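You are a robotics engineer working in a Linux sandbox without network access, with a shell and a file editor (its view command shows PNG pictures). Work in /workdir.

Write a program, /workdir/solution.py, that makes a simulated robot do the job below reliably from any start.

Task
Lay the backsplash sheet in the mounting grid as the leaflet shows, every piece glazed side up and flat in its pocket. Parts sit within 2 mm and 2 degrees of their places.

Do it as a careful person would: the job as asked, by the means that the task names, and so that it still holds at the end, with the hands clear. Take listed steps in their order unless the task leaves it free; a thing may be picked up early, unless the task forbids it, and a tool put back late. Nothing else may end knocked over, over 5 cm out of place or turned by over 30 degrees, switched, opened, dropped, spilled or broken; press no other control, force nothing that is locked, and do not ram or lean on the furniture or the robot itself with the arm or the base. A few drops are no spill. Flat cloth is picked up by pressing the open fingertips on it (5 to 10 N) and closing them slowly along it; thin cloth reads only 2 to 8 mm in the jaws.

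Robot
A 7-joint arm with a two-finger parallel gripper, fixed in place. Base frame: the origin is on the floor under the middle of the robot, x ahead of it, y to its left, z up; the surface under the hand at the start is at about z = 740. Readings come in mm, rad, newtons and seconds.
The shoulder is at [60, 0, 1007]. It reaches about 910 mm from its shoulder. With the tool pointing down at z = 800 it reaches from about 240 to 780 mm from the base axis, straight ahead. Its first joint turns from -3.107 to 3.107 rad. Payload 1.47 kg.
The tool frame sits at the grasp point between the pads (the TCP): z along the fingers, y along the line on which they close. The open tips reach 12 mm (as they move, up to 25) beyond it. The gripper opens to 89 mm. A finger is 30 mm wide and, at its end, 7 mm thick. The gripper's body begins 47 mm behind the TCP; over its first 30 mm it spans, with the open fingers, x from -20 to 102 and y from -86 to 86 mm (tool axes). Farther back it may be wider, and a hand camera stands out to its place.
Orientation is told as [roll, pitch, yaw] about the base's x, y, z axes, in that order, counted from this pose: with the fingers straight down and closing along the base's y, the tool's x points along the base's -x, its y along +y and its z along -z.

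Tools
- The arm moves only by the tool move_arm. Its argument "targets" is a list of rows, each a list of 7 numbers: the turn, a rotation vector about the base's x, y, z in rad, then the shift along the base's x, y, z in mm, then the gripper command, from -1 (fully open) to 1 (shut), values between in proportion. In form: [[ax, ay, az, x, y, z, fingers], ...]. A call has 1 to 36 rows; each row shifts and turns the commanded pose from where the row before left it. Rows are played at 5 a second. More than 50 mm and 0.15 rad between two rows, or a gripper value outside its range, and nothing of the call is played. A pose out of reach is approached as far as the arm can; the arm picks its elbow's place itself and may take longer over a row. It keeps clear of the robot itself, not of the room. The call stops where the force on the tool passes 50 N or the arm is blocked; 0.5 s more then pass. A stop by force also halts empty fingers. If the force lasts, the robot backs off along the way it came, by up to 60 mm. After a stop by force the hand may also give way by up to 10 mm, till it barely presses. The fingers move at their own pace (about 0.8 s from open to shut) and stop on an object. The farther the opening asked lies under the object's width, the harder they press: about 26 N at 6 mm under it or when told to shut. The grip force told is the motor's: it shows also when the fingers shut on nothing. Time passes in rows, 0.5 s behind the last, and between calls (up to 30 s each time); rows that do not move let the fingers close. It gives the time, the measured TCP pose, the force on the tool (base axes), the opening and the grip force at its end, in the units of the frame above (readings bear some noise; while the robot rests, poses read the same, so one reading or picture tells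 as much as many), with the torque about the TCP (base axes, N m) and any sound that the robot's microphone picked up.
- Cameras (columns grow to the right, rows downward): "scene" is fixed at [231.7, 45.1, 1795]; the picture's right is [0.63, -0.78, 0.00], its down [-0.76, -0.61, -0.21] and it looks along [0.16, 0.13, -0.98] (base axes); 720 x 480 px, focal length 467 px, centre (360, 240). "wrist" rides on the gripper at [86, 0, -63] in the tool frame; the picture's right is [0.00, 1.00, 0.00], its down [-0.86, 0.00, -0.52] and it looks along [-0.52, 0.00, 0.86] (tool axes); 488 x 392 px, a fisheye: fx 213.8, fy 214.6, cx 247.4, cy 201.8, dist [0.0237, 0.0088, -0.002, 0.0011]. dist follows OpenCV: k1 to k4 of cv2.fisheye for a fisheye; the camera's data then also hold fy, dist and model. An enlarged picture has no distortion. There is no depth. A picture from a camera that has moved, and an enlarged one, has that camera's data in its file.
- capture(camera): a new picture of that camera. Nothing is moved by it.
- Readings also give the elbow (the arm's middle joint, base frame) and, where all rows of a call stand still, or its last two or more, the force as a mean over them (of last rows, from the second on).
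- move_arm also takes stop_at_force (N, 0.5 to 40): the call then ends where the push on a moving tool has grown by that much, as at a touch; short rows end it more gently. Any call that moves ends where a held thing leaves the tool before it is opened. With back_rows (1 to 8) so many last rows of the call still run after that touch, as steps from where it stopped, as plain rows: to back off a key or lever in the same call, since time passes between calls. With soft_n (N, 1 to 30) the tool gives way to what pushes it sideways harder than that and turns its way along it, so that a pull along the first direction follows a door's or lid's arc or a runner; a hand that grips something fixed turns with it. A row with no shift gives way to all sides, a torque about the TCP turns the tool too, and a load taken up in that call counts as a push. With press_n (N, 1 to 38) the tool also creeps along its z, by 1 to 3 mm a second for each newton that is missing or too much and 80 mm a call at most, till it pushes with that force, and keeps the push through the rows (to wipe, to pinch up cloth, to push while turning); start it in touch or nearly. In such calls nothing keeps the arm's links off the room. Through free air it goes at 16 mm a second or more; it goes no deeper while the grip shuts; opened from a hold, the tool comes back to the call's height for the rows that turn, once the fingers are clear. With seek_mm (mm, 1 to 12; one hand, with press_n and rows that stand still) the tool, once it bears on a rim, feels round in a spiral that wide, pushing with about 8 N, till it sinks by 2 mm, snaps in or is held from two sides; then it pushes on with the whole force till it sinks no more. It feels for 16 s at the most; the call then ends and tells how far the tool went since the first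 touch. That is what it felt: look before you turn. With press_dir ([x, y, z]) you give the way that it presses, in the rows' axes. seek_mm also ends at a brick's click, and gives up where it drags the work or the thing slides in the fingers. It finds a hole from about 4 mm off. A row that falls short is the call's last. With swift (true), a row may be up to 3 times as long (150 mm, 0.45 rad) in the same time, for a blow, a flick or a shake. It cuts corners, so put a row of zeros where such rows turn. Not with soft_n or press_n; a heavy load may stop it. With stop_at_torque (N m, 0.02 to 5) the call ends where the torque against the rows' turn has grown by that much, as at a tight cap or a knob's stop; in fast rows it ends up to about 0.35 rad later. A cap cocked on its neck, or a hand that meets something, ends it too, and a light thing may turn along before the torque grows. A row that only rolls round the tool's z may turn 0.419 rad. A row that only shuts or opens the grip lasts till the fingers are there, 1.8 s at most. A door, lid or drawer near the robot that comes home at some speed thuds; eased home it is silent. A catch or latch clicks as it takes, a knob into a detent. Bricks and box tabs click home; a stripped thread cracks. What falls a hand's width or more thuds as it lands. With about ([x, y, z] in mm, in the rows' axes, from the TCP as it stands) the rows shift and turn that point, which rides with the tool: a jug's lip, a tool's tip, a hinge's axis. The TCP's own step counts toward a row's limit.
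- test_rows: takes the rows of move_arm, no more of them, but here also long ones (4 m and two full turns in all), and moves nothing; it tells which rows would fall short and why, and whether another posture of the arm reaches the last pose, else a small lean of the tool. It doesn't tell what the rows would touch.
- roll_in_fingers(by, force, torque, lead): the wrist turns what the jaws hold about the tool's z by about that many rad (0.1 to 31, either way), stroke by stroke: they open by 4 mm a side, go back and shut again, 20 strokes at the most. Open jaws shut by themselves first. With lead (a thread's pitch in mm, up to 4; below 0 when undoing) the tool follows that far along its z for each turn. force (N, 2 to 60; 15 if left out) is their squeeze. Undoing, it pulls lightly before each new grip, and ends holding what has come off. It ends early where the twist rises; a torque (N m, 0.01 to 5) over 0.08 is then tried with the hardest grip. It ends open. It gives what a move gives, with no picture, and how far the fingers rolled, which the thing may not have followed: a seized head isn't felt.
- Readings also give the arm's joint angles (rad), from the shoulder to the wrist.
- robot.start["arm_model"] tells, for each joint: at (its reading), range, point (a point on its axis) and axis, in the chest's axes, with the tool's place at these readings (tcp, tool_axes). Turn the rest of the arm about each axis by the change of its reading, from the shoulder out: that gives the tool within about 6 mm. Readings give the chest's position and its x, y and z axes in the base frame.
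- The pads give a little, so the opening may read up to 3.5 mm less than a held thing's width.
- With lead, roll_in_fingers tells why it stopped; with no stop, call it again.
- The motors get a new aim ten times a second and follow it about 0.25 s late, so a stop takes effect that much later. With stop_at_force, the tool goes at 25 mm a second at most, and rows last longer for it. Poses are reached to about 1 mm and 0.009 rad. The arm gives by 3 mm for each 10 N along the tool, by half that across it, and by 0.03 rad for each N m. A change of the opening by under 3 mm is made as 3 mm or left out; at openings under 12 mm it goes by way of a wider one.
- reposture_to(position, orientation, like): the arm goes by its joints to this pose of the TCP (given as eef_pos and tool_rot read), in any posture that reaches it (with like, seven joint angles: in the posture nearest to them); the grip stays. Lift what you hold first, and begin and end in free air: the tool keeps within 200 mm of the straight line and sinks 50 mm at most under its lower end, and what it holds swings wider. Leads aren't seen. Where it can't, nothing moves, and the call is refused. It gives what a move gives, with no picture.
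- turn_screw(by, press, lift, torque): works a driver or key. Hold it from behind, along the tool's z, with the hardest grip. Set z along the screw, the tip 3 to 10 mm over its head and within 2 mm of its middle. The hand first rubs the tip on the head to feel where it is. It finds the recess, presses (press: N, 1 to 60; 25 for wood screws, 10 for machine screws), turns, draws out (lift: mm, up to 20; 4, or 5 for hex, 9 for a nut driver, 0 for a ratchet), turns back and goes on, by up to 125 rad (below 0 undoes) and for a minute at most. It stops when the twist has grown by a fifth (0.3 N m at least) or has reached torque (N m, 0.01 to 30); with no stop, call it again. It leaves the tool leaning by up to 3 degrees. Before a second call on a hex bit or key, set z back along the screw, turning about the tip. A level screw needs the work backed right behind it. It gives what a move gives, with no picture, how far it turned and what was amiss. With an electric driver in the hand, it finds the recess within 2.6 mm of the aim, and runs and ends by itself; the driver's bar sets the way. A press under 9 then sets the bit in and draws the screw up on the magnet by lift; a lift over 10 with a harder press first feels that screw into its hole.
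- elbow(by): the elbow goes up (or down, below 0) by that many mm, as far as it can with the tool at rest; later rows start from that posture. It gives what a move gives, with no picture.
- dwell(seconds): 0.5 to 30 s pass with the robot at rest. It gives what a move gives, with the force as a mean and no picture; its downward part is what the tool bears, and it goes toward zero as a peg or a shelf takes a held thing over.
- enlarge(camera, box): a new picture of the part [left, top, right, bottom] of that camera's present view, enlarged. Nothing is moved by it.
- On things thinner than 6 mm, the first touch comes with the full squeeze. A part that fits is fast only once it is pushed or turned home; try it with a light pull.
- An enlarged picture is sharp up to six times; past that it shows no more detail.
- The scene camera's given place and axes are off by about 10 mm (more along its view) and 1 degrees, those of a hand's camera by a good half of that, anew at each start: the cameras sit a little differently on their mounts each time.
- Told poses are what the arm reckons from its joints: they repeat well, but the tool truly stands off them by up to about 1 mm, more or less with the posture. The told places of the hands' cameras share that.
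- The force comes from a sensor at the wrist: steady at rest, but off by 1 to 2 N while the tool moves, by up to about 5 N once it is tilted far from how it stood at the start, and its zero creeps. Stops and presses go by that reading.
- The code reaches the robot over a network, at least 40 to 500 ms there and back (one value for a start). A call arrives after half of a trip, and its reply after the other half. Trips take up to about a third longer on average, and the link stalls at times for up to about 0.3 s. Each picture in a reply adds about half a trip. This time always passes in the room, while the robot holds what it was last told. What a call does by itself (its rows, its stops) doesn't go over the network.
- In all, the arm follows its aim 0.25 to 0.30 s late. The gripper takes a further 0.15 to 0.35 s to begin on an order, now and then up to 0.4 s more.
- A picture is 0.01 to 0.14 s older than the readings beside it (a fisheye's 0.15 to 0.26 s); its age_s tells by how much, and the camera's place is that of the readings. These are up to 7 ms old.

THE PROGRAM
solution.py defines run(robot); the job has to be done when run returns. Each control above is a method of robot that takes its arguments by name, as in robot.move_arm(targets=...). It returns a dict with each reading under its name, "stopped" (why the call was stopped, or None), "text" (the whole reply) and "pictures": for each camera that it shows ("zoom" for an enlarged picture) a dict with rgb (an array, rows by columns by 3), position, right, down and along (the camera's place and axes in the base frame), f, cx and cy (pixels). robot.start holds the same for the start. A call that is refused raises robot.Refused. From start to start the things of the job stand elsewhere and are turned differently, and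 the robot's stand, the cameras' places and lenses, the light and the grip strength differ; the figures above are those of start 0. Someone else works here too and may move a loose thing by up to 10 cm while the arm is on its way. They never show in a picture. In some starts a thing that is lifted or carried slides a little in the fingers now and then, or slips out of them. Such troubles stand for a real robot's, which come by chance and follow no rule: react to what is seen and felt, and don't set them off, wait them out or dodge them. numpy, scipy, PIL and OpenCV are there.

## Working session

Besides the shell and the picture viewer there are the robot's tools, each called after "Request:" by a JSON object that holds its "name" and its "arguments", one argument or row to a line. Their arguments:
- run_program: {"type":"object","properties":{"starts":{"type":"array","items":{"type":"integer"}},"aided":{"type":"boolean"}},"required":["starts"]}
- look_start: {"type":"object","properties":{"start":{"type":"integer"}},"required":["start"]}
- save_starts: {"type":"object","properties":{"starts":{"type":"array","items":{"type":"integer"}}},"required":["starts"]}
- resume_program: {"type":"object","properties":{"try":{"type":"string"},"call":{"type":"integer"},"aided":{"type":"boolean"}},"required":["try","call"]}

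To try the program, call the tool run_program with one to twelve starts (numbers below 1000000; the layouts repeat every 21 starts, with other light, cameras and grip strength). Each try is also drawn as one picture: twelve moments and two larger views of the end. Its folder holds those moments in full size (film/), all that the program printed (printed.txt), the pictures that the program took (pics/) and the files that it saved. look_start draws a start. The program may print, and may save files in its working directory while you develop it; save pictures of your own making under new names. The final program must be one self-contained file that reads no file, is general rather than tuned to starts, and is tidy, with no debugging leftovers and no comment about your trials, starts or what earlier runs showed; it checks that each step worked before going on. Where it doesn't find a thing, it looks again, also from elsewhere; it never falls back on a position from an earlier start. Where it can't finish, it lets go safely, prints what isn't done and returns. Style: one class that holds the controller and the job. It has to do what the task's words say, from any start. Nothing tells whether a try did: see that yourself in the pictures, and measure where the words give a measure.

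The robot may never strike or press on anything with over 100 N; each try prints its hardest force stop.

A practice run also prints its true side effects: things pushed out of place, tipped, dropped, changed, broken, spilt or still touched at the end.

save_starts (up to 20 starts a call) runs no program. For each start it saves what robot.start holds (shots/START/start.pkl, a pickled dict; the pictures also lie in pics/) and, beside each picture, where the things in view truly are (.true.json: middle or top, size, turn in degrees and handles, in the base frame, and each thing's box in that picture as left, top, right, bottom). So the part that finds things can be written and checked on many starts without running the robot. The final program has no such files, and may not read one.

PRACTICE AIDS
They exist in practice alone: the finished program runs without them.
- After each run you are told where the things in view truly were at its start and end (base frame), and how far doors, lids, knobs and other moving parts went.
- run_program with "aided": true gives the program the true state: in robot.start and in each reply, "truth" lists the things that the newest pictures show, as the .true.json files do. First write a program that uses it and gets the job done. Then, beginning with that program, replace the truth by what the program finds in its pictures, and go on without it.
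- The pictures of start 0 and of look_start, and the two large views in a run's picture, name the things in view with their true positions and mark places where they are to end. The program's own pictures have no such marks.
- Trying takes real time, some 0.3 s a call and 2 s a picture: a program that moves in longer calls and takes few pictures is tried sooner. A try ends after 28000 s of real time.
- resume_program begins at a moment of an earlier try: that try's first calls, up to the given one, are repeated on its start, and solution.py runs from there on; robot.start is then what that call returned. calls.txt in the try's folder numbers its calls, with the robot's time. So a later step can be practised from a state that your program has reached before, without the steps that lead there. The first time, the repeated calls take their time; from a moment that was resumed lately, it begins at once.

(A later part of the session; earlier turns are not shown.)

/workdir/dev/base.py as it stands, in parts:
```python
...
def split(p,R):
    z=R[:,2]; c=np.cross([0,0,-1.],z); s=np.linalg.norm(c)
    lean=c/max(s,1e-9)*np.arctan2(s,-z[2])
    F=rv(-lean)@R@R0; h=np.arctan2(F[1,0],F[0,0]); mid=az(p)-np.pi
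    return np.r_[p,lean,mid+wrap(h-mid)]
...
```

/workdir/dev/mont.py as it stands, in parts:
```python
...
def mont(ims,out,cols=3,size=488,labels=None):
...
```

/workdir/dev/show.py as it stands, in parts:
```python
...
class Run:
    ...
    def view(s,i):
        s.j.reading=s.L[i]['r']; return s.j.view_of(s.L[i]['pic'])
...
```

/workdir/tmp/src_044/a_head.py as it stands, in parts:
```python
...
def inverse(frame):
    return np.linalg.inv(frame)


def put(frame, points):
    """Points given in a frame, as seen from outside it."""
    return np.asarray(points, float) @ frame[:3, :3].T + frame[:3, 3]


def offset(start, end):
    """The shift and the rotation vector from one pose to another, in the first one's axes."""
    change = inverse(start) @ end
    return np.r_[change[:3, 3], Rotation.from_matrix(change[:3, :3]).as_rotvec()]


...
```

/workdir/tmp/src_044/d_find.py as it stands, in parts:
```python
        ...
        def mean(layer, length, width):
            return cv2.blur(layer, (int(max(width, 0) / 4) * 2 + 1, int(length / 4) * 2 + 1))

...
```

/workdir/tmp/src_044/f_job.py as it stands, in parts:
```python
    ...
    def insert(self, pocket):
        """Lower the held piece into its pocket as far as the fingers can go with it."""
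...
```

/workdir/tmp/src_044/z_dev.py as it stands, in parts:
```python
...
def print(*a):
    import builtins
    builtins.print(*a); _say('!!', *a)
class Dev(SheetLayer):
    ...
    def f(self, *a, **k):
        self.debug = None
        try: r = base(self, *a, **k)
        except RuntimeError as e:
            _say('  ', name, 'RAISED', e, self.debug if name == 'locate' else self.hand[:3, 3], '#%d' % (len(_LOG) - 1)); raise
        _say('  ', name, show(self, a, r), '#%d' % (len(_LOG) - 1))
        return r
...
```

Request:
{"name": "run_program", "arguments": {
  "starts": [20],
  "aided": false
}}

```text
start 20: the program ran to its end; ended at 599 s after 392 calls; force stops 0; side effects: none; picture: runs/046_start20/film.png
truly, at the start (base frame, mm): tile mounting grid middle [348.0, 436.0, 748.0], turned -45.0 degrees; herringbone tile middle [132.0, 476.0, 757.0], turned -154.0 degrees; herringbone tile middle [97.0, 555.0, 757.0], turned 48.0 degrees; herringbone tile middle [9.0, 625.0, 757.0], turned 161.0 degrees; herringbone tile middle [290.0, 635.0, 757.0], turned -148.0 degrees; herringbone tile middle [435.0, 261.0, 757.0], turned 45.0 degrees; herringbone tile middle [500.0, 212.0, 757.0], turned -123.0 degrees; accent tile middle [217.0, 714.0, 754.0], turned 143.0 degrees; accent tile middle [498.0, 353.0, 757.0], turned 141.0 degrees; accent tile middle [578.0, 299.0, 757.0], turned 170.0 degrees; accent tile middle [110.0, 750.0, 757.0], turned 68.0 degrees; pencil liner middle [571.0, 195.0, 760.0], turned 45.0 degrees; brass edge trim middle [654.0, 209.0, 758.0], turned 58.0 degrees; trim board middle [530.0, 236.0, 746.0], turned -45.0 degrees
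truly, at the end (base frame, mm): tile mounting grid middle [348.0, 436.0, 748.0], turned -45.0 degrees; herringbone tile middle [246.0, 407.0, 757.0], turned -45.0 degrees; herringbone tile middle [357.0, 481.0, 757.0], turned 45.0 degrees; herringbone tile middle [319.0, 407.0, 757.0], turned 135.0 degrees; herringbone tile middle [356.0, 334.0, 757.0], turned -135.0 degrees; herringbone tile middle [393.0, 407.0, 757.0], turned 135.0 degrees; herringbone tile middle [283.0, 481.0, 757.0], turned -135.0 degrees; accent tile middle [302.0, 352.0, 757.0], turned 135.0 degrees; accent tile middle [338.0, 536.0, 757.0], turned 135.0 degrees; accent tile middle [411.0, 462.0, 757.0], turned -135.0 degrees; accent tile middle [448.0, 426.0, 757.0], turned 45.0 degrees; pencil liner middle [418.0, 507.0, 760.0], turned 135.0 degrees; brass edge trim middle [431.0, 520.0, 758.0], turned 135.0 degrees; trim board middle [530.0, 236.0, 746.0], turned -45.0 degrees; backsplash leaflet middle [626.0, 619.0, 873.0], turned -41.0 degrees; tile board middle [141.0, 604.0, 746.0], turned -42.0 degrees
Looking again: the teal piece has slipped out
The sheet is laid.
```

```bash
cd /workdir && cat dev/mont.py && python3 - <<'E'
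import sys,cv2,glob
sys.path.insert(0,'dev')
from mont import mont
ids='073 075 077 081 085 087 088 105 119 132 143 145'.split()
ims=[cv2.imread(glob.glob(f'runs/044_start20/pics/{i}_*.png')[0]) for i in ids]
mont(ims,'tmp/m.png',4,440,ids)
E
sed -n 1,40p runs/046_start20/dev.txt | cut -c1-220
```

```text
import cv2,sys,numpy as np
def mont(ims,out,cols=3,size=488,labels=None):
    o=[]
    for i,im in enumerate(ims):
        s=size/max(im.shape[:2]); im=cv2.resize(im,None,fx=s,fy=s,interpolation=cv2.INTER_AREA if s<1 else cv2.INTER_CUBIC)
        c=np.zeros((size,size,3),np.uint8); c[:im.shape[0],:im.shape[1]]=im[:size,:size]
        if labels: cv2.putText(c,labels[i],(4,16),0,.5,(0,255,0),1)
        o.append(c)
    while len(o)%cols: o.append(np.zeros_like(o[0]))
    cv2.imwrite(out,np.vstack([np.hstack(o[i:i+cols]) for i in range(0,len(o),cols)]))
if __name__=='__main__':
    fs=sys.argv[4:]
    mont([cv2.imread(f) for f in fs],sys.argv[1],int(sys.argv[2]),int(sys.argv[3]),[f.split('/')[-1] for f in fs])
   spot_grid [363.3 443.5 752. ] yaw-45.0 tilt0.0 0.67 #1
   spot_grid [351.8 446.8 752. ] yaw-45.0 tilt0.0 0.94 #2
   cal [350.43 441.77 752.  ] yaw-45.3 tilt0.0 1.00 [-0.16 -0.88  4.13 -0.19 -0.02 -0.01]
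   cal [345.16 436.54 752.  ] yaw-45.3 tilt0.0 1.00 [-0.45  2.01  5.39 -0.79  0.01  0.04]
   cal [345.41 436.18 752.  ] yaw-45.0 tilt0.0 1.00 [ 1.6   3.32  5.9  -0.63 -0.13 -0.3 ]
   track_grid [-0.14 -0.32 -0.   -0.   -0.   -0.06] 1.00 #8
   find_pieces trim* trim 0.84 liner 0.85 0.18 0.16 0.15 teal 0.92 0.92 0.86 cream 0.95 0.94 0.92 red 0.92 0.90 0.13 0.13 amber 0.93 0.61 #8
   track_grid [ 0.57  0.15  0.   -0.    0.    0.04] 1.00 #9
   track_grid [ 1.82  1.37  0.   -0.   -0.   -0.07] 1.00 #10
   track_grid [-0.19  0.3   0.   -0.    0.    0.  ] 1.00 #11
   cal [345.87 436.07 751.74] yaw-44.7 tilt0.0 0.88 [ 2.45  5.83  7.34 -0.19 -0.05 -0.66]
   learn_bench 739.74 #11
   locate trim [652.62 208.99 757.6 ] yaw58.5 tilt0.0 | free [652.45 208.73 757.42] yaw58.5 tilt0.8 0.95 751.70 0.95 #12
   locate trim [652.53 209.12 757.61] yaw58.5 tilt0.0 | free [652.41 209.03 757.36] yaw58.4 tilt0.7 1.00 751.70 1.00 #14
   locate trim [652.66 209.04 757.52] yaw58.5 tilt0.0 | free [652.29 208.95 757.51] yaw58.5 tilt2.9 0.96 751.70 0.97 #15
   settle True  [-0.1   0.11 -0.06 -0.17  0.11 -0.01]
   check_hold [-0.45 -0.1  -0.07] 0.93 in hand [-0.39  0.63 21.17] #16
   pick [ 0.    0.   20.92] pitch 0.00 open 12.00 17.00 [-0.39  0.63 21.17] #16
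   track_grid [ 2.22  0.85 -0.    0.   -0.   -0.24] 1.00 #17
   check_hold [ 0.02 -0.01  0.01] 1.00 [ 0.04 -0.03  0.02] 0.95 [ 0.38 -0.54  0.4 ] 0.80 in hand [-0.37  1.27 21.19] #18
   track_grid [-0.07 -0.1  -0.    0.    0.    0.06] 1.00 #19
   settle True [-0.03 -0.48  0.37] [-0.45 -0.06 -0.23] [ 0.82  0.08 -0.23] [ 0.31  0.34  0.03  0.24  0.06 -0.05]
   insert [ 0.46  0.34 -3.97  0.24  0.06 -0.05] False 3.29 try 0 #19
   feel -0.30 #19
   confirm True 1.00 #20
   fill ===== trim t 99.10 [ 0.6   0.44 -0.31 -1.26] #20
   locate liner [569.93 196.36 759.72] yaw45.3 tilt0.0 | free [572.07 198.61 755.76] yaw45.4 tilt4.6 0.98 751.70 0.94 #21
   shows_back False 0.30 -0.20 -0.13 #23
   shows_back False 0.24 -0.14 -0.12 #23
   locate liner [570.03 196.02 759.71] yaw45.4 tilt0.0 | free [570.08 195.73 759.97] yaw45.4 tilt1.7 1.00 751.70 0.99 #23
   locate liner [569.97 196.05 759.69] yaw45.3 tilt0.0 | free [570.05 195.73 759.96] yaw45.2 tilt2.4 0.74 751.70 0.75 #24
   settle True  [0.2  0.41 0.18 0.17 0.23 0.36]
   check_hold [-0.25  0.08  0.05] 0.96 in hand [-0.47  0.32 21.73] #25
   pick [ 0.    0.   21.99] pitch 0.00 open 15.90 17.40 [-0.47  0.32 21.73] #25
   track_grid [-0.11 -0.61  0.   -0.   -0.   -0.16] 0.89 #26
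   check_hold [-1.16 -0.    0.01] 0.57 [ 0.17 -4.58 -0.01] 0.57 [-2.77 -2.8  -8.83] 0.27 in hand [-1.62  1.61 21.72] #27
   track_grid [-0.29  0.06  0.   -0.   -0.   -0.08] 0.87 #28
   settle True [0.23 0.28 0.79] [ 0.12 -0.07  0.01  0.24  0.11 -0.07]
   insert [ 0.09  0.01 -7.83  0.24  0.11 -0.07] False 7.83 try 0 #28
   feel -0.30 #28
```

View /workdir/tmp/m.png

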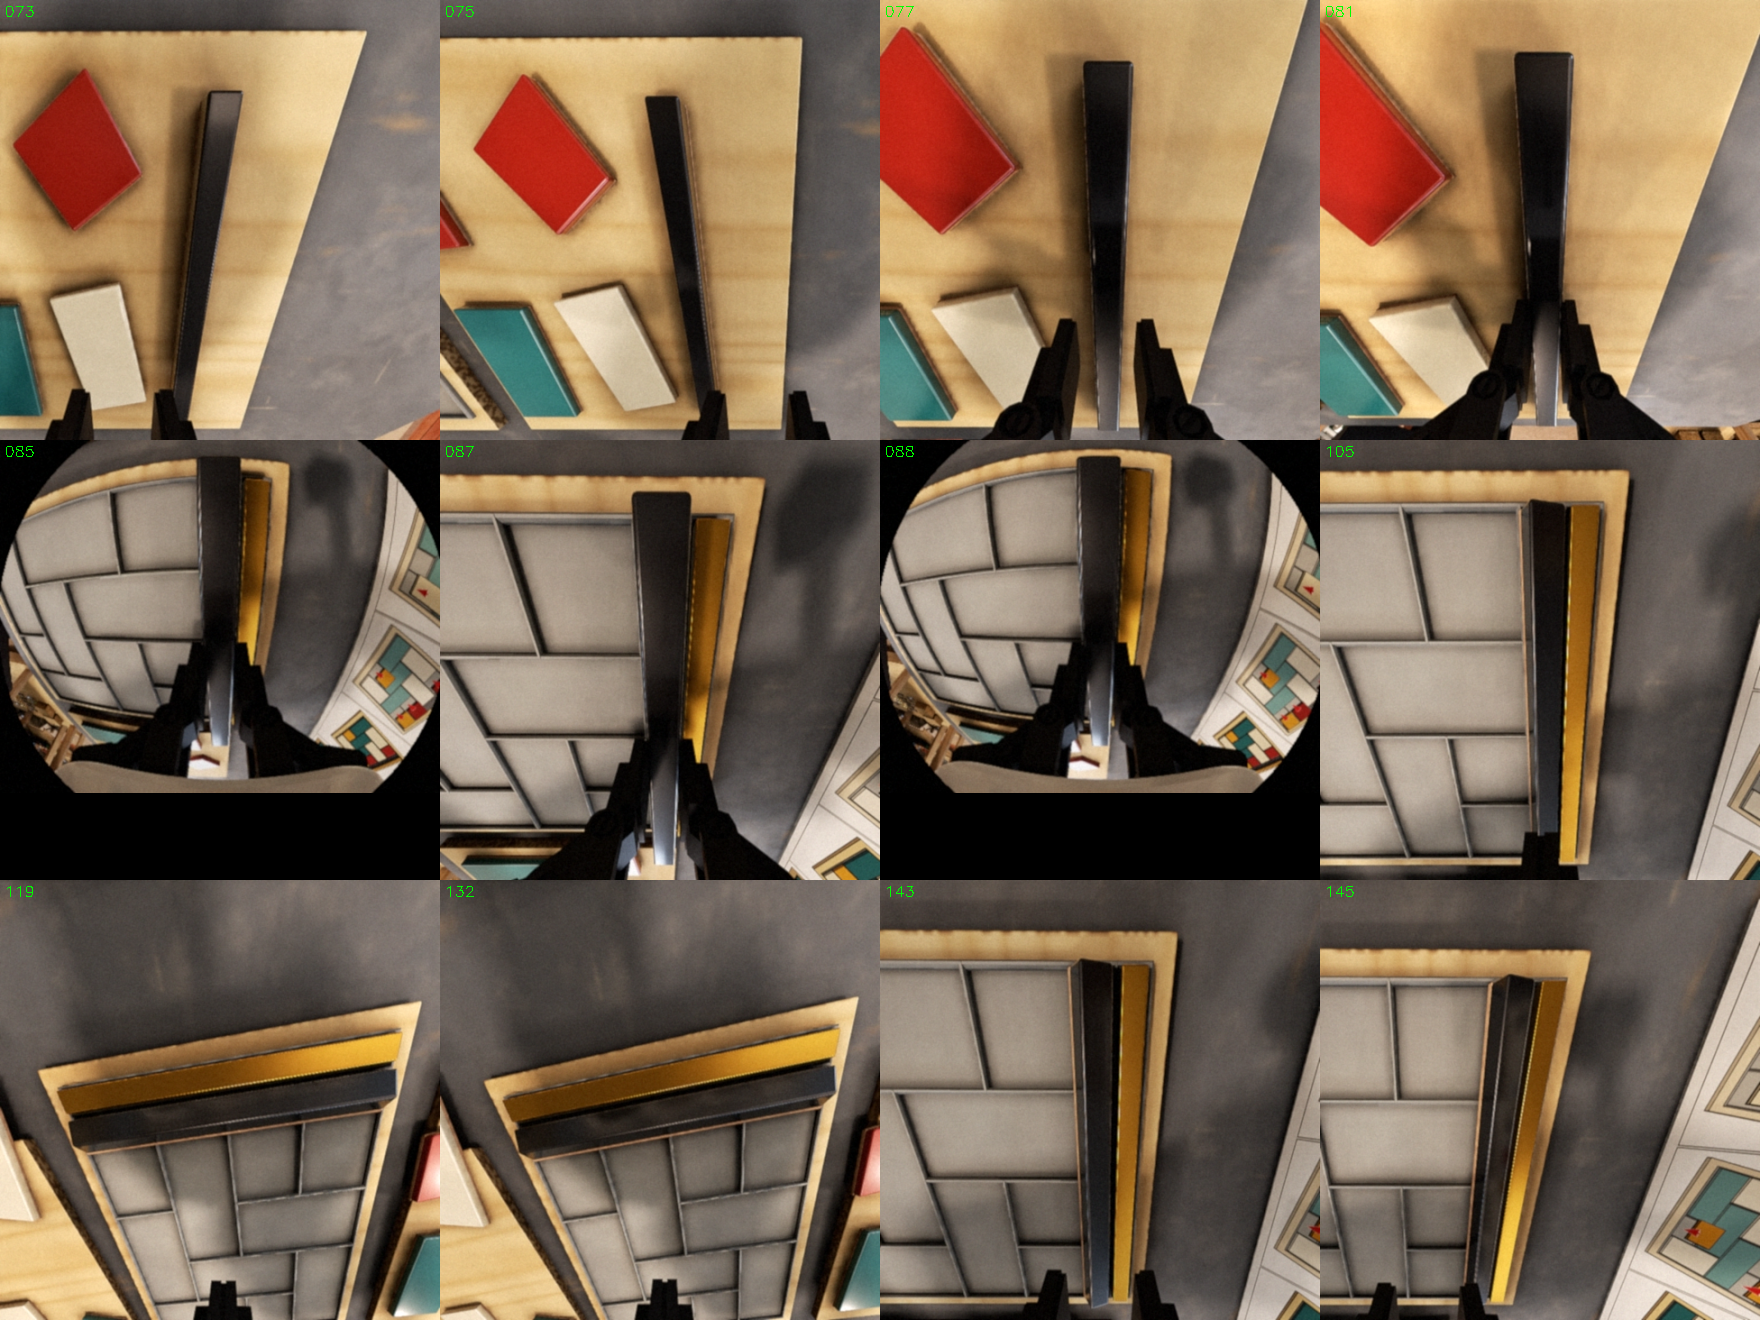

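```bash
cd /workdir && cat dev/holdstats.py | head -40; python3 - <<'E'
import glob,re,numpy as np,collections
S=collections.defaultdict(list)
for d in sorted(glob.glob('runs/04[016]_*')+glob.glob('runs/035_*')):
    try: L=open(d+'/dev.txt').read().split('\n')
    except: continue
    kind=None; y0=None; ys=[]
    for l in L:
        w=l.split()
        if not w: continue
        if w[0]=='locate' and 'RAISED' not in l: kind=w[1]
        if w[0]=='pick' and 'RAISED' not in l:
            y0=float(re.findall(r'\[([^\]]*)\]',l)[-1].split()[1]); ys.append(y0); state='hover'
        elif w[0]=='check_hold' and 'RAISED' not in l and l.count('[')>2 and y0 is not None:
            y=float(re.findall(r'\[([^\]]*)\]',l)[-1].split()[1]); q=float(re.findall(r'\] (\d\.\d\d)',l)[0])
            S[kind].append((y-y0,q,d[5:],y0,y))
    if ys: print(d[5:],np.round(ys,1))
for k,v in S.items():
    a=np.array([x[0] for x in v]); print(k,len(a),'mean %.2f sd %.2f max %.2f'%(a.mean(),a.std(),abs(a).max()))
for k in('trim','liner'):
    print(k,[(round(x[0],2),x[1],x[2]) for x in S[k]])
E
```

```text
import re,glob,sys,numpy as np
rows=[]
for d in sorted(sum([glob.glob(f'runs/{p}_*') for p in sys.argv[1:]],[])):
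    try: L=open(d+'/dev.txt').read().split('\n')
    except: continue
    cur=None
    for l in L:
        l=l.strip()
        if l.startswith('locate') and 'RAISED' not in l: kind=l.split()[1]
        if l.startswith('check_hold') and 'RAISED' not in l:
            hs=re.findall(r'\[([^\]]*)\] (-?[\d.]+)',l.split('in hand')[0])
            hs=[(np.array(a.split(),float),float(b)) for a,b in hs]
            if len(hs)==1: cur=dict(d=d,kind=kind,pick=hs[0],n=l.split('#')[1])
            elif cur is not None: cur['hov']=hs
        if l.startswith('feel') and cur is not None and 'hov' in cur and 'RAISED' not in l:
            try: cur['feel']=float(l.split()[1])
            except: cur['feel']=np.nan
            rows.append(cur); cur=None
for k in ['trim','liner','teal','cream','red','amber']:
    R=[r for r in rows if r['kind']==k]
    p=np.array([r['pick'][0][0] for r in R]); h=np.array([r['hov'][0][0][0] for r in R]); f=np.array([r['feel'] for r in R])
    print(k,len(R),'pick x mean %.2f sd %.2f'%(p.mean(),p.std()),'hover x mean %.2f sd %.2f'%(h.mean(),h.std()),'corr %.2f'%np.corrcoef(p,h)[0,1],'bad',int((f>1.3).sum()))
for r in rows:
    if abs(r['pick'][0][0])>1.0 or r['feel']>1.3:
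        print(r['d'][5:],r['kind'],'#'+r['n'],'pick %.2f (%.2f)'%(r['pick'][0][0],r['pick'][1]),' | '.join('%s %.2f'%(a,b) for a,b in r['hov']),'FEEL',r['feel'])
035_start42 [-0.1 -0.6 -0.4 -0.5  0.4 -0.5 -0.5 -0.6 -0.5 -0.5  0.1  0.2]
035_start44 [-0.3  0.2  0.2  0.5 -0.1  0.4  0.4  0.2  0.3  0.4 -0.1  0.2]
035_start45 [-0.6 -0.9 -0.8 -0.7 -0.4 -0.2 -0.5 -0.5 -0.6 -0.5 -0.4 -0.7]
035_start46 [1.3 1.  0.5 1.  0.8 0.8 0.9 0.9 1.2 1.1 0.7 1.4 1.2]
035_start47 [-0.5 -0.9 -0.5 -0.6 -0.8 -0.7 -0.6 -0.4 -0.5 -0.7 -0.7 -0.7 -0.8 -0.
 -0.4 -0.2]
035_start48 [-0.2 -0.2 -0.4 -0.5  0.4 -0.4 -0.  -0.2 -0.1 -0.1 -0.4  0.3]
035_start49 [-1.   0.1  0.4  0.2 -0.4  0.4  0.3  0.5  0.2  0.1  0.6  0.2]
035_start51 [-0.  -0.3  0.1 -0.2  0.5 -0.2 -0.1  0.5  0.2 -0.3 -0.1  0.4]
035_start53 [ 0.2  0.1 -0.2 -0.1 -0.5 -0.1  0.  -0.1 -0.2 -0.2 -0.6 -0.1  0.4]
040_start42 [-0.6 -0.5 -0.8 -1.  -0.7 -0.  -1.  -0.5 -0.8 -0.5 -1.1 -0.7 -0.8 -0. ]
040_start46 [0.7 0.2 0.7 0.4 0.3 0.9 0.6 1.1 0.5 0.7 1.1 0.6]
040_start54 [-0.7 -0.8 -0.9 -0.9 -0.  -0.8 -0.8 -1.  -0.6 -1.1 -0.7 -0.5]
040_start56 [-1.  -0.9 -1.  -1.  -1.2 -1.1 -0.8 -0.7 -0.8 -0.5 -1.3 -0.8]
040_start57 [-0.3 -0.6 -0.3 -0.3  0.2 -0.3  0.  -0.4 -0.3 -0.3 -0.6 -0.1]
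040_start60 [0.6 0.1 0.3 0.1 0.  0.5 0.1 0.  0.3 0.1 0.1 0. ]
040_start61 [ 0.1 -0.1  0.1  0.2  0.2  0.4  0.5 -0.   0.4 -0.2  0.4  0. ]
040_start63 [0.6 0.8 0.9 1.2 1.6 1.4 1.2 1.6 1.4 1.5 1.2 2.2]
041_start55 [ 0.5  0.4  0.1  0.6  0.2 -0.2  0.2  0.4  0.5  0.2  0.4  0.5  0.3]
041_start58 [-0.4 -1.  -0.5 -0.5  0.  -0.7 -0.6 -0.6 -0.3 -0.5 -0.8 -0.4  0.5  0.2]
041_start64 [-0.2 -0.8 -0.1 -0.3  0.2 -0.3 -0.2  0.1 -0.2 -0.4 -0.8  0.5  0.1  0.2]
041_start65 [-0.5 -1.3 -0.3 -1.7 -0.7 -0.6 -0.3 -0.4 -0.4 -0.7 -0.2  0. ]
041_start66 [ 0.3  0.   0.6  0.5 -0.7  1.   0.9  0.8  0.7  0.6  0.7  0.4]
041_start67 [ 0.6  0.4  0.5  0.3  0.7 -0.7  0.4  0.3  0.7  0.1  0.2  0.2  0. ]
041_start68 [ 0.1  0.  -0.1  0.2 -0.5  0.2 -0.   0.1 -0.1  0.2  0.6 -0.2]
041_start69 [-1.1 -1.7 -1.2 -1.1 -0.2 -1.2 -0.8 -1.1 -1.1 -1.1 -1.6 -0.6]
041_start70 [ 0.7 -0.2 -0.4 -0.2 -0.4 -0.  -0.4 -0.4 -0.1  0.1 -0.5 -0.4]
041_start71 [ 0.5  0.6  0.8  0.8 -0.4  0.5  0.4  0.4  0.8  0.8  1.   0.5]
046_start20 [0.6 0.3 0.3 0.5 1.1 0.3 0.8 0.4 0.2 0.8 0.3 0.7 0.6]
trim 29 mean 0.09 sd 0.61 max 1.20
liner 28 mean 0.28 sd 0.71 max 1.82
teal 86 mean 0.08 sd 0.57 max 1.37
cream 85 mean -0.04 sd 0.24 max 0.60
red 56 mean 0.05 sd 0.27 max 0.81
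amber 60 mean -0.00 sd 0.38 max 1.01
trim [(0.47, 0.65, '035_start42'), (0.01, 0.91, '035_start44'), (0.64, 0.98, '035_start45'), (-0.85, 1.0, '035_start46'), (0.21, 0.82, '035_start47'), (0.98, 0.99, '035_start48'), (0.23, 0.81, '035_start49'), (0.82, 0.96, '035_start51'), (0.94, 0.94, '035_start53'), (0.41, 0.84, '040_start42'), (-1.1, 0.91, '040_start46'), (0.62, 0.86, '040_start54'), (0.0, 0.91, '040_start56'), (0.62, 0.98, '040_start57'), (-0.25, 0.88, '040_start60'), (0.03, 0.91, '040_start61'), (0.91, 0.94, '040_start63'), (-0.15, 0.97, '041_start55'), (0.26, 0.89, '041_start58'), (-0.29, 0.95, '041_start64'), (-0.87, 0.95, '041_start65'), (0.39, 0.85, '041_start66'), (-0.67, 0.76, '041_start67'), (-0.32, 0.96, '041_start68'), (-0.45, 0.98, '041_start68'), (0.44, 0.7, '041_start69'), (-1.2, 0.91, '041_start70'), (0.09, 0.86, '041_start71'), (0.64, 1.0, '046_start20')]
liner [(0.47, 0.97, '035_start42'), (-0.56, 0.93, '035_start44'), (0.72, 0.79, '035_start45'), (-0.34, 0.81, '035_start46'), (0.24, 0.85, '035_start47'), (1.19, 0.73, '035_start48'), (-0.58, 0.88, '035_start49'), (1.54, 0.92, '035_start51'), (0.95, 0.96, '035_start53'), (0.31, 0.92, '040_start42'), (-0.85, 0.79, '040_start46'), (0.01, 0.89, '040_start54'), (-0.04, 0.86, '040_start56'), (0.9, 0.72, '040_start57'), (0.33, 0.95, '040_start60'), (0.15, 0.85, '040_start61'), (0.65, 0.95, '040_start63'), (0.2, 0.94, '041_start55'), (1.82, 0.61, '041_start58'), (0.06, 0.82, '041_start64'), (0.75, 0.86, '041_start65'), (0.69, 0.95, '041_start66'), (0.07, 0.92, '041_start67'), (0.17, 0.95, '041_start68'), (-0.51, 0.83, '041_start69'), (-1.27, 0.65, '041_start70'), (-0.4, 0.95, '041_start71'), (1.29, 0.57, '046_start20')]
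```

```bash
cd /workdir && python3 dev/show.py 046_start20 3 600 16 18 19 25 27 28; grep -n "cal \[" runs/04[016]_*/dev.txt runs/035_*/dev.txt | awk -F: '{a[$1]=$0} END{for(k in a) print a[k]}' | sort | sed 's/runs.//; s/.dev.txt:[0-9]*://' | cut -c1-150
```

```text
035_start42   cal [511.22 153.11 751.84] yaw-87.0 tilt0.0 0.99 [ 0.29  0.11 -4.77  0.28 -0.31  0.01]
035_start44   cal [418.8  435.99 752.34] yaw-44.9 tilt0.0 1.00 [-6.46  0.64  8.03 -0.64  0.09 -0.01]
035_start45   cal [491.01  18.59 752.14] yaw-85.3 tilt0.0 1.00 [-1.04 -1.15 17.21 -0.03  0.28  0.08]
035_start46   cal [448.34 408.56 754.74] yaw-42.6 tilt0.0 0.98 [-2.36  2.74 -4.44  0.21 -0.73  1.04]
035_start47   cal [384.26 317.93 752.04] yaw-48.6 tilt0.0 0.99 [-2.94 -2.54 -5.37  0.2   0.16 -0.3 ]
035_start48   cal [345.13 367.07 751.94] yaw-47.2 tilt0.0 0.99 [ 3.64 -0.77 -7.48 -0.1  -0.28  0.64]
035_start49   cal [290.28 425.8  751.94] yaw-44.9 tilt0.0 0.99 [-1.34 -2.86  7.89  0.33 -0.13 -0.52]
035_start51   cal [348.33 435.38 752.34] yaw-44.7 tilt0.0 0.98 [ 1.53  0.24 -2.55  0.7   0.26 -0.11]
035_start53   cal [365.88 390.78 751.94] yaw-44.2 tilt0.0 1.00 [ 3.52  5.18 -7.61 -0.09  0.09 -0.32]
035_start54   cal [403.65 435.37 752.24] yaw-42.8 tilt0.0 0.99 [ 5.09  2.9  -1.31  0.63  0.79 -0.53]
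040_start42   cal [511.17 153.15 751.64] yaw-87.1 tilt0.0 1.00 [-0.12 -0.05 -4.31  0.28 -0.27  0.05]
040_start46   cal [448.39 408.3  755.14] yaw-41.9 tilt0.0 0.99 [-4.05  2.63 -5.16  0.12 -0.23  0.55]
040_start54   cal [403.29 435.04 752.24] yaw-43.0 tilt0.0 1.00 [ 5.36  3.24 -1.36  0.62  0.73 -0.42]
040_start55   cal [330.48 395.9  752.  ] yaw-40.1 tilt0.0 1.00 [ 1.38  2.28  8.08 -0.13 -0.88  0.04]
040_start56   cal [357.21 444.02 751.74] yaw-41.2 tilt0.0 1.00 [-1.9  -5.95  2.86  0.6  -0.15  0.05]
040_start57   cal [482.66 148.64 751.84] yaw-91.9 tilt0.0 1.00 [-1.32 -1.22 -2.72  0.17 -0.27 -0.88]
040_start58   cal [487.91 450.75 752.  ] yaw-45.4 tilt0.0 1.00 [-1.71  5.67  5.71  0.45 -0.16 -0.19]
040_start60   cal [383.85 307.83 752.04] yaw-39.0 tilt0.0 1.00 [ 2.73  0.61  2.26  0.17 -0.21 -0.15]
040_start61   cal [351.01 339.13 752.54] yaw-46.1 tilt0.0 0.97 [ 1.82  1.18  4.06  0.01  0.42 -0.48]
040_start63   cal [510.69 154.15 752.14] yaw-86.2 tilt0.0 0.90 [-3.36  6.8  -0.7   0.32  0.16 -1.28]
041_start55   cal [330.52 395.81 751.74] yaw-40.3 tilt0.0 1.00 [ 1.9   2.15  8.45 -0.15 -1.05  0.22]
041_start58   cal [487.97 450.7  752.24] yaw-45.3 tilt0.0 0.96 [-1.52  7.21  6.11  0.67 -0.14 -0.25]
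041_start64   cal [424.43 409.21 751.94] yaw-41.6 tilt0.0 1.00 [-0.01 -4.32  5.68 -0.27  0.2  -0.44]
041_start65   cal [418.4  434.77 752.14] yaw-44.7 tilt0.0 1.00 [-3.37  2.92 -1.3  -0.48  0.13 -0.14]
041_start66   cal [490.86  18.   752.24] yaw-85.4 tilt0.0 1.00 [ -2.15   4.74 -10.3    0.16  -0.18   0.1 ]
041_start67   cal [446.06 406.38 751.84] yaw-42.0 tilt0.0 0.98 [ 5.45  2.63 -8.23 -0.01 -0.52  0.1 ]
041_start68   cal [384.54 317.45 751.94] yaw-48.7 tilt0.0 0.96 [ 0.29 -1.13 -3.91  0.04 -0.2   0.14]
041_start69   cal [345.99 367.55 751.54] yaw-47.2 tilt0.0 1.00 [-8.66  4.05  7.   -0.16  0.45 -0.05]
041_start70   cal [346.42 435.3  752.14] yaw-45.0 tilt0.0 1.00 [-6.09 -5.25 -0.43  0.55 -0.17  0.02]
041_start71   cal [455.96 329.38 752.44] yaw-45.2 tilt0.0 0.94 [ 2.43 -4.17 -8.5   0.33  0.27  0.46]
046_start20   cal [345.87 436.07 751.74] yaw-44.7 tilt0.0 0.88 [ 2.45  5.83  7.34 -0.19 -0.05 -0.66]
```

View /workdir/tmp/m.png

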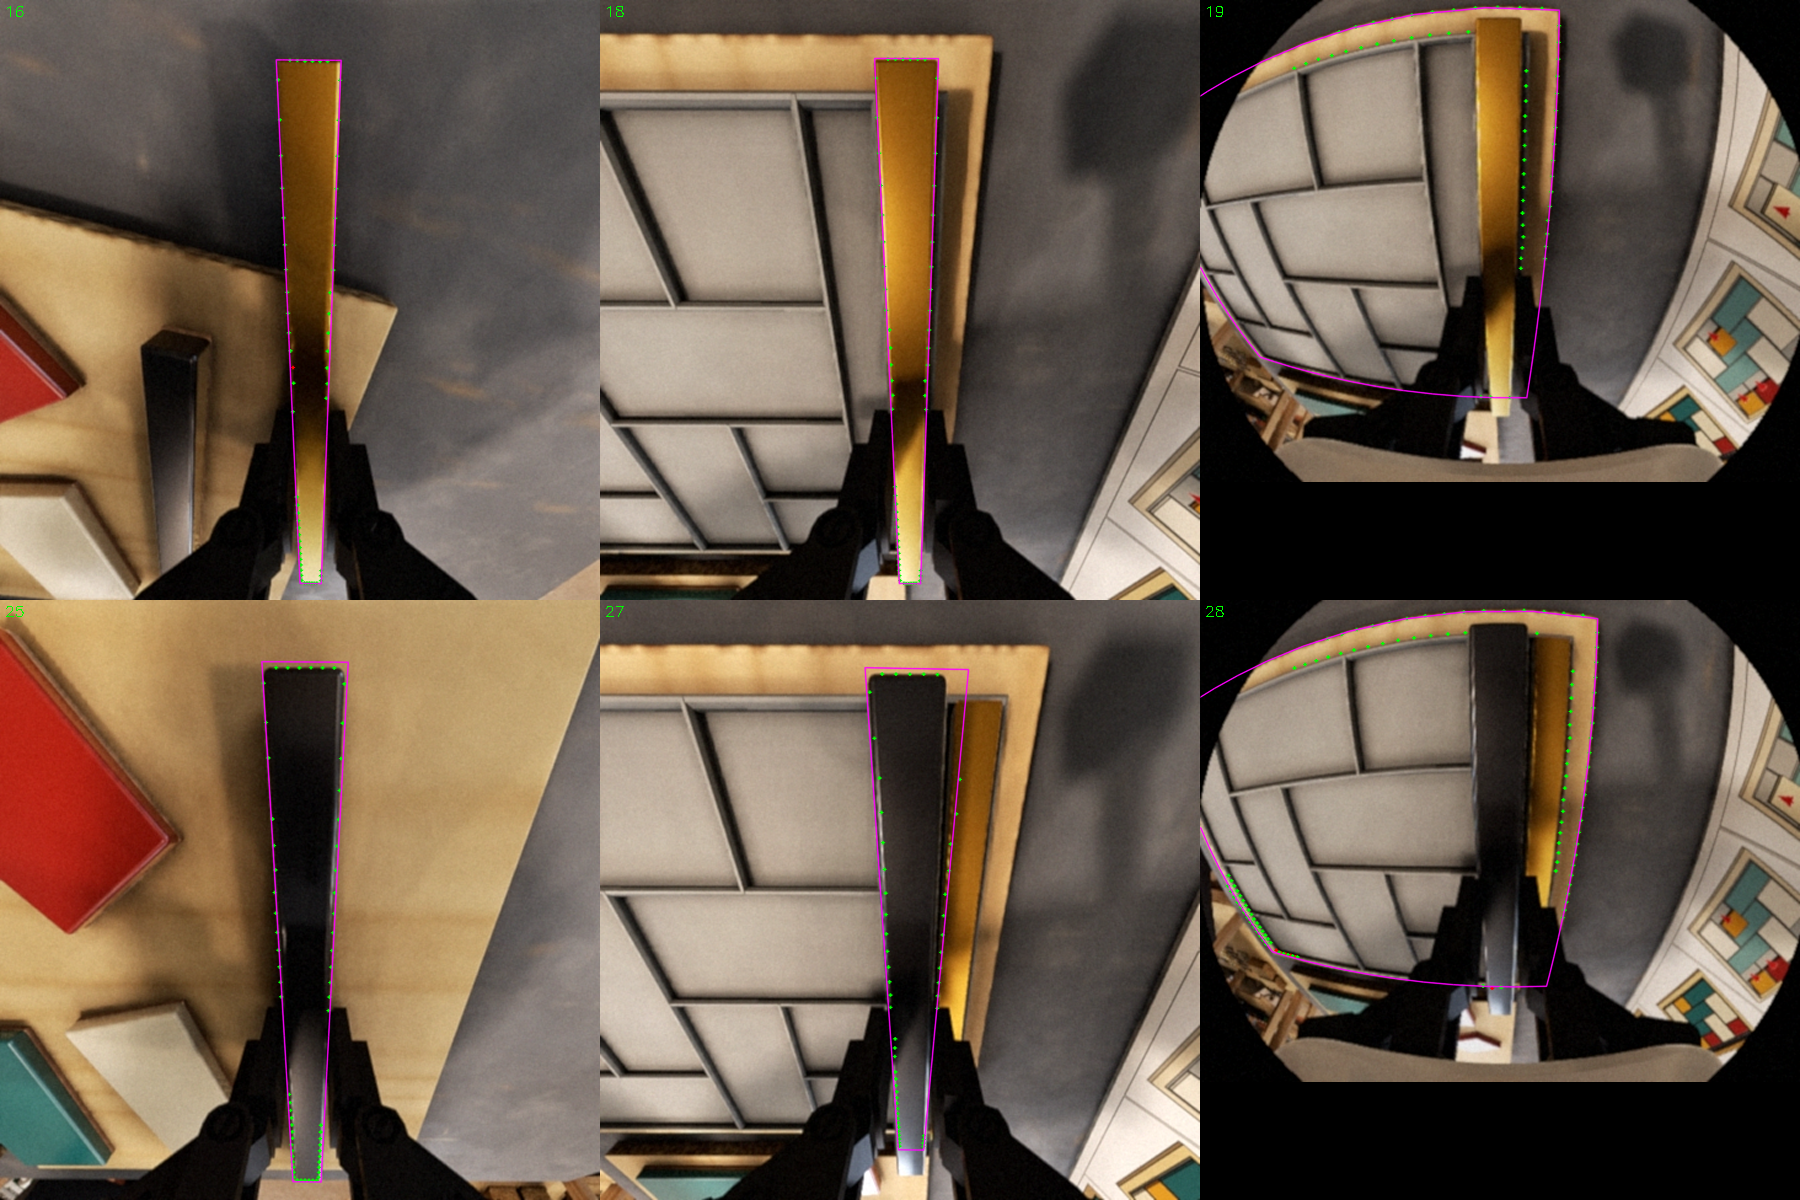

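```bash
cd /workdir && python3 - <<'E'
import glob,re,numpy as np,collections,pickle,sys
sys.path.insert(0,'dev')
from show import *
S=collections.defaultdict(list)
for d in sorted(glob.glob('runs/04[016]_*')+glob.glob('runs/035_*')):
    try: R=Run(d[5:])
    except Exception as e: continue
    rows=[]
    for i,e in enumerate(R.L):
        F=[f for f in e['fits'] if f['kind']!='grid' and tuple(f['reaches'])==(3,2,1.2)]
        if not F: continue
        R.j.reading=e['r']; T=inverse(R.j.hand)@F[0]['out'][0]
        ax=T[:3,0] if abs(T[0,0])>.7 else T[:3,1]
        yaw=np.degrees(np.arctan(ax[1]/ax[0]))
        rows.append((F[0]['kind'],'hover' if len(e['fits'])>1 else 'pick',T[1,3],yaw,F[0]['out'][1],i,T[0,3]))
    t=[r for r in rows if r[0] in('cream','red','amber','teal') and r[1]=='hover']
    if len(t)<5: continue
    m=np.median([r[2] for r in t]); my=np.median([r[3] for r in t if r[0] in('cream','teal')])
    for r in rows: S[r[0],r[1]].append((r[2]-m,r[3]-my,r[4],d[5:],r[5]))
for k,v in sorted(S.items()):
    a=np.array([x[:3] for x in v]); print(k,len(a),'y mean %.2f sd %.2f max %.2f | yaw mean %.2f sd %.2f max %.2f | q %.2f'%(a[:,0].mean(),a[:,0].std(),abs(a[:,0]).max(),a[:,1].mean(),a[:,1].std(),abs(a[:,1]).max(),a[:,2].mean()))
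for k in [('liner','pick'),('liner','hover'),('trim','hover')]:
    print(k,[(round(x[0],1),round(x[1],1),round(x[2],2),x[3][-2:],x[4]) for x in S[k] if abs(x[0])>.55 or abs(x[1])>.4])
E
```

```text
('amber', 'hover') 60 y mean 0.17 sd 0.33 max 1.42 | yaw mean -0.05 sd 0.16 max 0.64 | q 0.83
('amber', 'pick') 59 y mean 0.08 sd 0.39 max 1.18 | yaw mean -0.04 sd 0.19 max 0.75 | q 0.88
('cream', 'hover') 85 y mean -0.12 sd 0.29 max 1.70 | yaw mean -0.04 sd 0.11 max 0.55 | q 0.90
('cream', 'pick') 88 y mean -0.05 sd 0.26 max 0.81 | yaw mean -0.05 sd 0.13 max 0.58 | q 0.93
('liner', 'hover') 28 y mean -0.07 sd 0.69 max 1.85 | yaw mean 0.16 sd 0.27 max 0.67 | q 0.90
('liner', 'pick') 29 y mean -0.32 sd 0.32 max 1.34 | yaw mean 0.02 sd 0.17 max 0.43 | q 0.95
('red', 'hover') 56 y mean -0.05 sd 0.36 max 1.47 | yaw mean -0.07 sd 0.14 max 0.52 | q 0.77
('red', 'pick') 59 y mean -0.11 sd 0.26 max 0.72 | yaw mean -0.06 sd 0.19 max 0.70 | q 0.84
('teal', 'hover') 86 y mean -0.03 sd 0.56 max 1.39 | yaw mean 0.05 sd 0.15 max 0.59 | q 0.89
('teal', 'pick') 87 y mean -0.14 sd 0.38 max 1.24 | yaw mean 0.00 sd 0.13 max 0.50 | q 0.88
('trim', 'hover') 29 y mean 0.01 sd 0.56 max 1.28 | yaw mean 0.02 sd 0.25 max 0.54 | q 0.94
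('trim', 'pick') 30 y mean -0.07 sd 0.37 max 0.98 | yaw mean -0.08 sd 0.15 max 0.35 | q 0.95
('liner', 'pick') [(np.float64(-0.1), np.float64(-0.4), np.float64(0.93), '46', 27), (np.float64(-0.5), np.float64(-0.4), np.float64(0.96), '46', 35), (np.float64(-0.6), np.float64(-0.0), np.float64(0.7), '57', 25), (np.float64(-0.6), np.float64(0.2), np.float64(0.96), '63', 25), (np.float64(-0.6), np.float64(0.1), np.float64(0.98), '64', 27), (np.float64(-0.8), np.float64(-0.1), np.float64(0.97), '65', 25), (np.float64(-1.3), np.float64(0.0), np.float64(0.97), '69', 25)]
('liner', 'hover') [(np.float64(0.0), np.float64(0.5), np.float64(0.97), '42', 59), (np.float64(-0.9), np.float64(-0.0), np.float64(0.9), '46', 37), (np.float64(1.2), np.float64(0.4), np.float64(0.74), '48', 34), (np.float64(1.1), np.float64(0.2), np.float64(0.97), '51', 27), (np.float64(1.1), np.float64(0.4), np.float64(0.97), '53', 26), (np.float64(-0.0), np.float64(0.4), np.float64(0.93), '42', 35), (np.float64(-1.1), np.float64(0.1), np.float64(0.83), '46', 27), (np.float64(1.0), np.float64(0.6), np.float64(0.7), '58', 27), (np.float64(-0.6), np.float64(0.1), np.float64(0.92), '64', 29), (np.float64(-1.9), np.float64(-0.7), np.float64(0.87), '69', 27), (np.float64(-1.2), np.float64(-0.2), np.float64(0.7), '70', 27), (np.float64(0.8), np.float64(0.6), np.float64(0.67), '20', 27)]
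('trim', 'hover') [(np.float64(-0.6), np.float64(-0.1), np.float64(1.0), '46', 18), (np.float64(0.0), np.float64(0.5), np.float64(0.9), '47', 18), (np.float64(1.0), np.float64(-0.1), np.float64(1.0), '48', 18), (np.float64(-0.7), np.float64(0.2), np.float64(0.93), '49', 26), (np.float64(0.7), np.float64(-0.0), np.float64(1.0), '51', 18), (np.float64(1.3), np.float64(-0.0), np.float64(0.95), '53', 17), (np.float64(-1.0), np.float64(-0.1), np.float64(0.94), '46', 18), (np.float64(0.6), np.float64(-0.0), np.float64(0.95), '54', 17), (np.float64(0.0), np.float64(-0.4), np.float64(0.9), '60', 25), (np.float64(0.6), np.float64(0.3), np.float64(0.91), '58', 18), (np.float64(-0.9), np.float64(-0.1), np.float64(1.0), '65', 18), (np.float64(-0.5), np.float64(-0.5), np.float64(0.8), '67', 25), (np.float64(-0.6), np.float64(0.1), np.float64(1.0), '68', 30), (np.float64(0.1), np.float64(0.5), np.float64(0.72), '69', 18)]
```

```bash
cd /workdir && python3 - <<'E'
import glob,re,numpy as np,collections,pickle,sys
sys.path.insert(0,'dev')
from show import *
S=collections.defaultdict(list)
for d in sorted(glob.glob('runs/04[016]_*')+glob.glob('runs/035_*')):
    try: R=Run(d[5:])
    except Exception as e: continue
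    rows=[]
    v=R.view(0); cam=inverse(R.j.hand)@v.told
    for i,e in enumerate(R.L):
        F=[f for f in e['fits'] if f['kind']!='grid' and tuple(f['reaches'])==(3,2,1.2)]
        if not F: continue
        R.j.reading=e['r']; T=inverse(R.j.hand)@F[0]['out'][0]
        w=R.view(i+1) if i+1<len(R.L) else None
        v=R.view(i)
        dp=put(inverse(R.j.hand),v.told[:3,3])-cam[:3,3]
        dn=None
        if w is not None and 'dist' in w.lens and R.L[i+1]['r']['time_s']==e['r']['time_s']:
            dn=offset(R.j.hand,w.told@inverse(cam))
        rows.append((F[0]['kind'],'hover' if len(e['fits'])>1 else 'pick',T[1,3],dp[1],dn,i))
    t=[r for r in rows if r[0] in('cream','red','amber','teal') and r[1]=='hover']
    if len(t)<5: continue
    m=np.median([r[2] for r in t])
    for r in rows: S[r[0],r[1]].append((r[2]-m,r[3],np.nan if r[4] is None else r[4][1]))
for k,v in sorted(S.items()):
    a=np.array(v); print(k,len(a),'y sd %.2f | cam dy sd %.2f max %.2f corr %.2f | tcp dy next sd %.2f'%(a[:,0].std(),a[:,1].std(),abs(a[:,1]).max(),np.corrcoef(a[:,0],a[:,1])[0,1],np.nanstd(a[:,2])), 'corr %.2f'%np.corrcoef(a[:,0],np.nan_to_num(a[:,2]))[0,1])
print(R.L[27]['pic'].keys(), R.L[27]['pic'].get('age_s'))
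E
cat runs/046_start20/pics/$(ls runs/046_start20/pics | grep zoom.json | sed -n 20p)
```

```text
('amber', 'hover') 60 y sd 0.33 | cam dy sd 0.91 max 1.91 corr 0.31 | tcp dy next sd 0.90 corr 0.34
('amber', 'pick') 59 y sd 0.39 | cam dy sd 0.80 max 1.66 corr 0.26 | tcp dy next sd nan corr nan
('cream', 'hover') 85 y sd 0.29 | cam dy sd 0.88 max 1.89 corr 0.34 | tcp dy next sd 0.86 corr 0.34
('cream', 'pick') 88 y sd 0.26 | cam dy sd 0.92 max 2.03 corr 0.52 | tcp dy next sd nan corr nan
('liner', 'hover') 28 y sd 0.69 | cam dy sd 0.59 max 1.13 corr 0.26 | tcp dy next sd 0.59 corr 0.30
('liner', 'pick') 29 y sd 0.32 | cam dy sd 0.84 max 1.57 corr 0.27 | tcp dy next sd nan corr nan
('red', 'hover') 56 y sd 0.36 | cam dy sd 0.91 max 1.99 corr 0.40 | tcp dy next sd 0.87 corr 0.38
('red', 'pick') 59 y sd 0.26 | cam dy sd 0.89 max 1.69 corr 0.47 | tcp dy next sd nan corr nan
('teal', 'hover') 86 y sd 0.56 | cam dy sd 0.52 max 1.30 corr 0.01 | tcp dy next sd 0.51 corr 0.04
('teal', 'pick') 87 y sd 0.38 | cam dy sd 0.82 max 1.90 corr 0.37 | tcp dy next sd nan corr nan
('trim', 'hover') 29 y sd 0.56 | cam dy sd 0.55 max 1.26 corr 0.11 | tcp dy next sd 0.55 corr 0.07
('trim', 'pick') 30 y sd 0.37 | cam dy sd 0.82 max 1.62 corr 0.31 | tcp dy next sd nan corr nan
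dict_keys(['position', 'right', 'down', 'along', 'f', 'cx', 'cy', 'age_s', 'rgb']) 0.178
{"position": [370.8, 551.2, 929.8], "right": [0.7033, 0.7109, -0.0007], "down": [0.6087, -0.6018, 0.5172], "along": [0.3673, -0.3642, -0.8559], "f": 301.8, "cx": 243.6, "cy": 398.7, "age_s": 0.171}
numpy/lib/_nanfunctions_impl.py:2015: RuntimeWarning: Degrees of freedom <= 0 for slice.
  var = nanvar(a, axis=axis, dtype=dtype, out=out, ddof=ddof,
numpy/lib/_function_base_impl.py:3065: RuntimeWarning: invalid value encountered in divide
  c /= stddev[:, None]
numpy/lib/_function_base_impl.py:3066: RuntimeWarning: invalid value encountered in divide
  c /= stddev[None, :]
```

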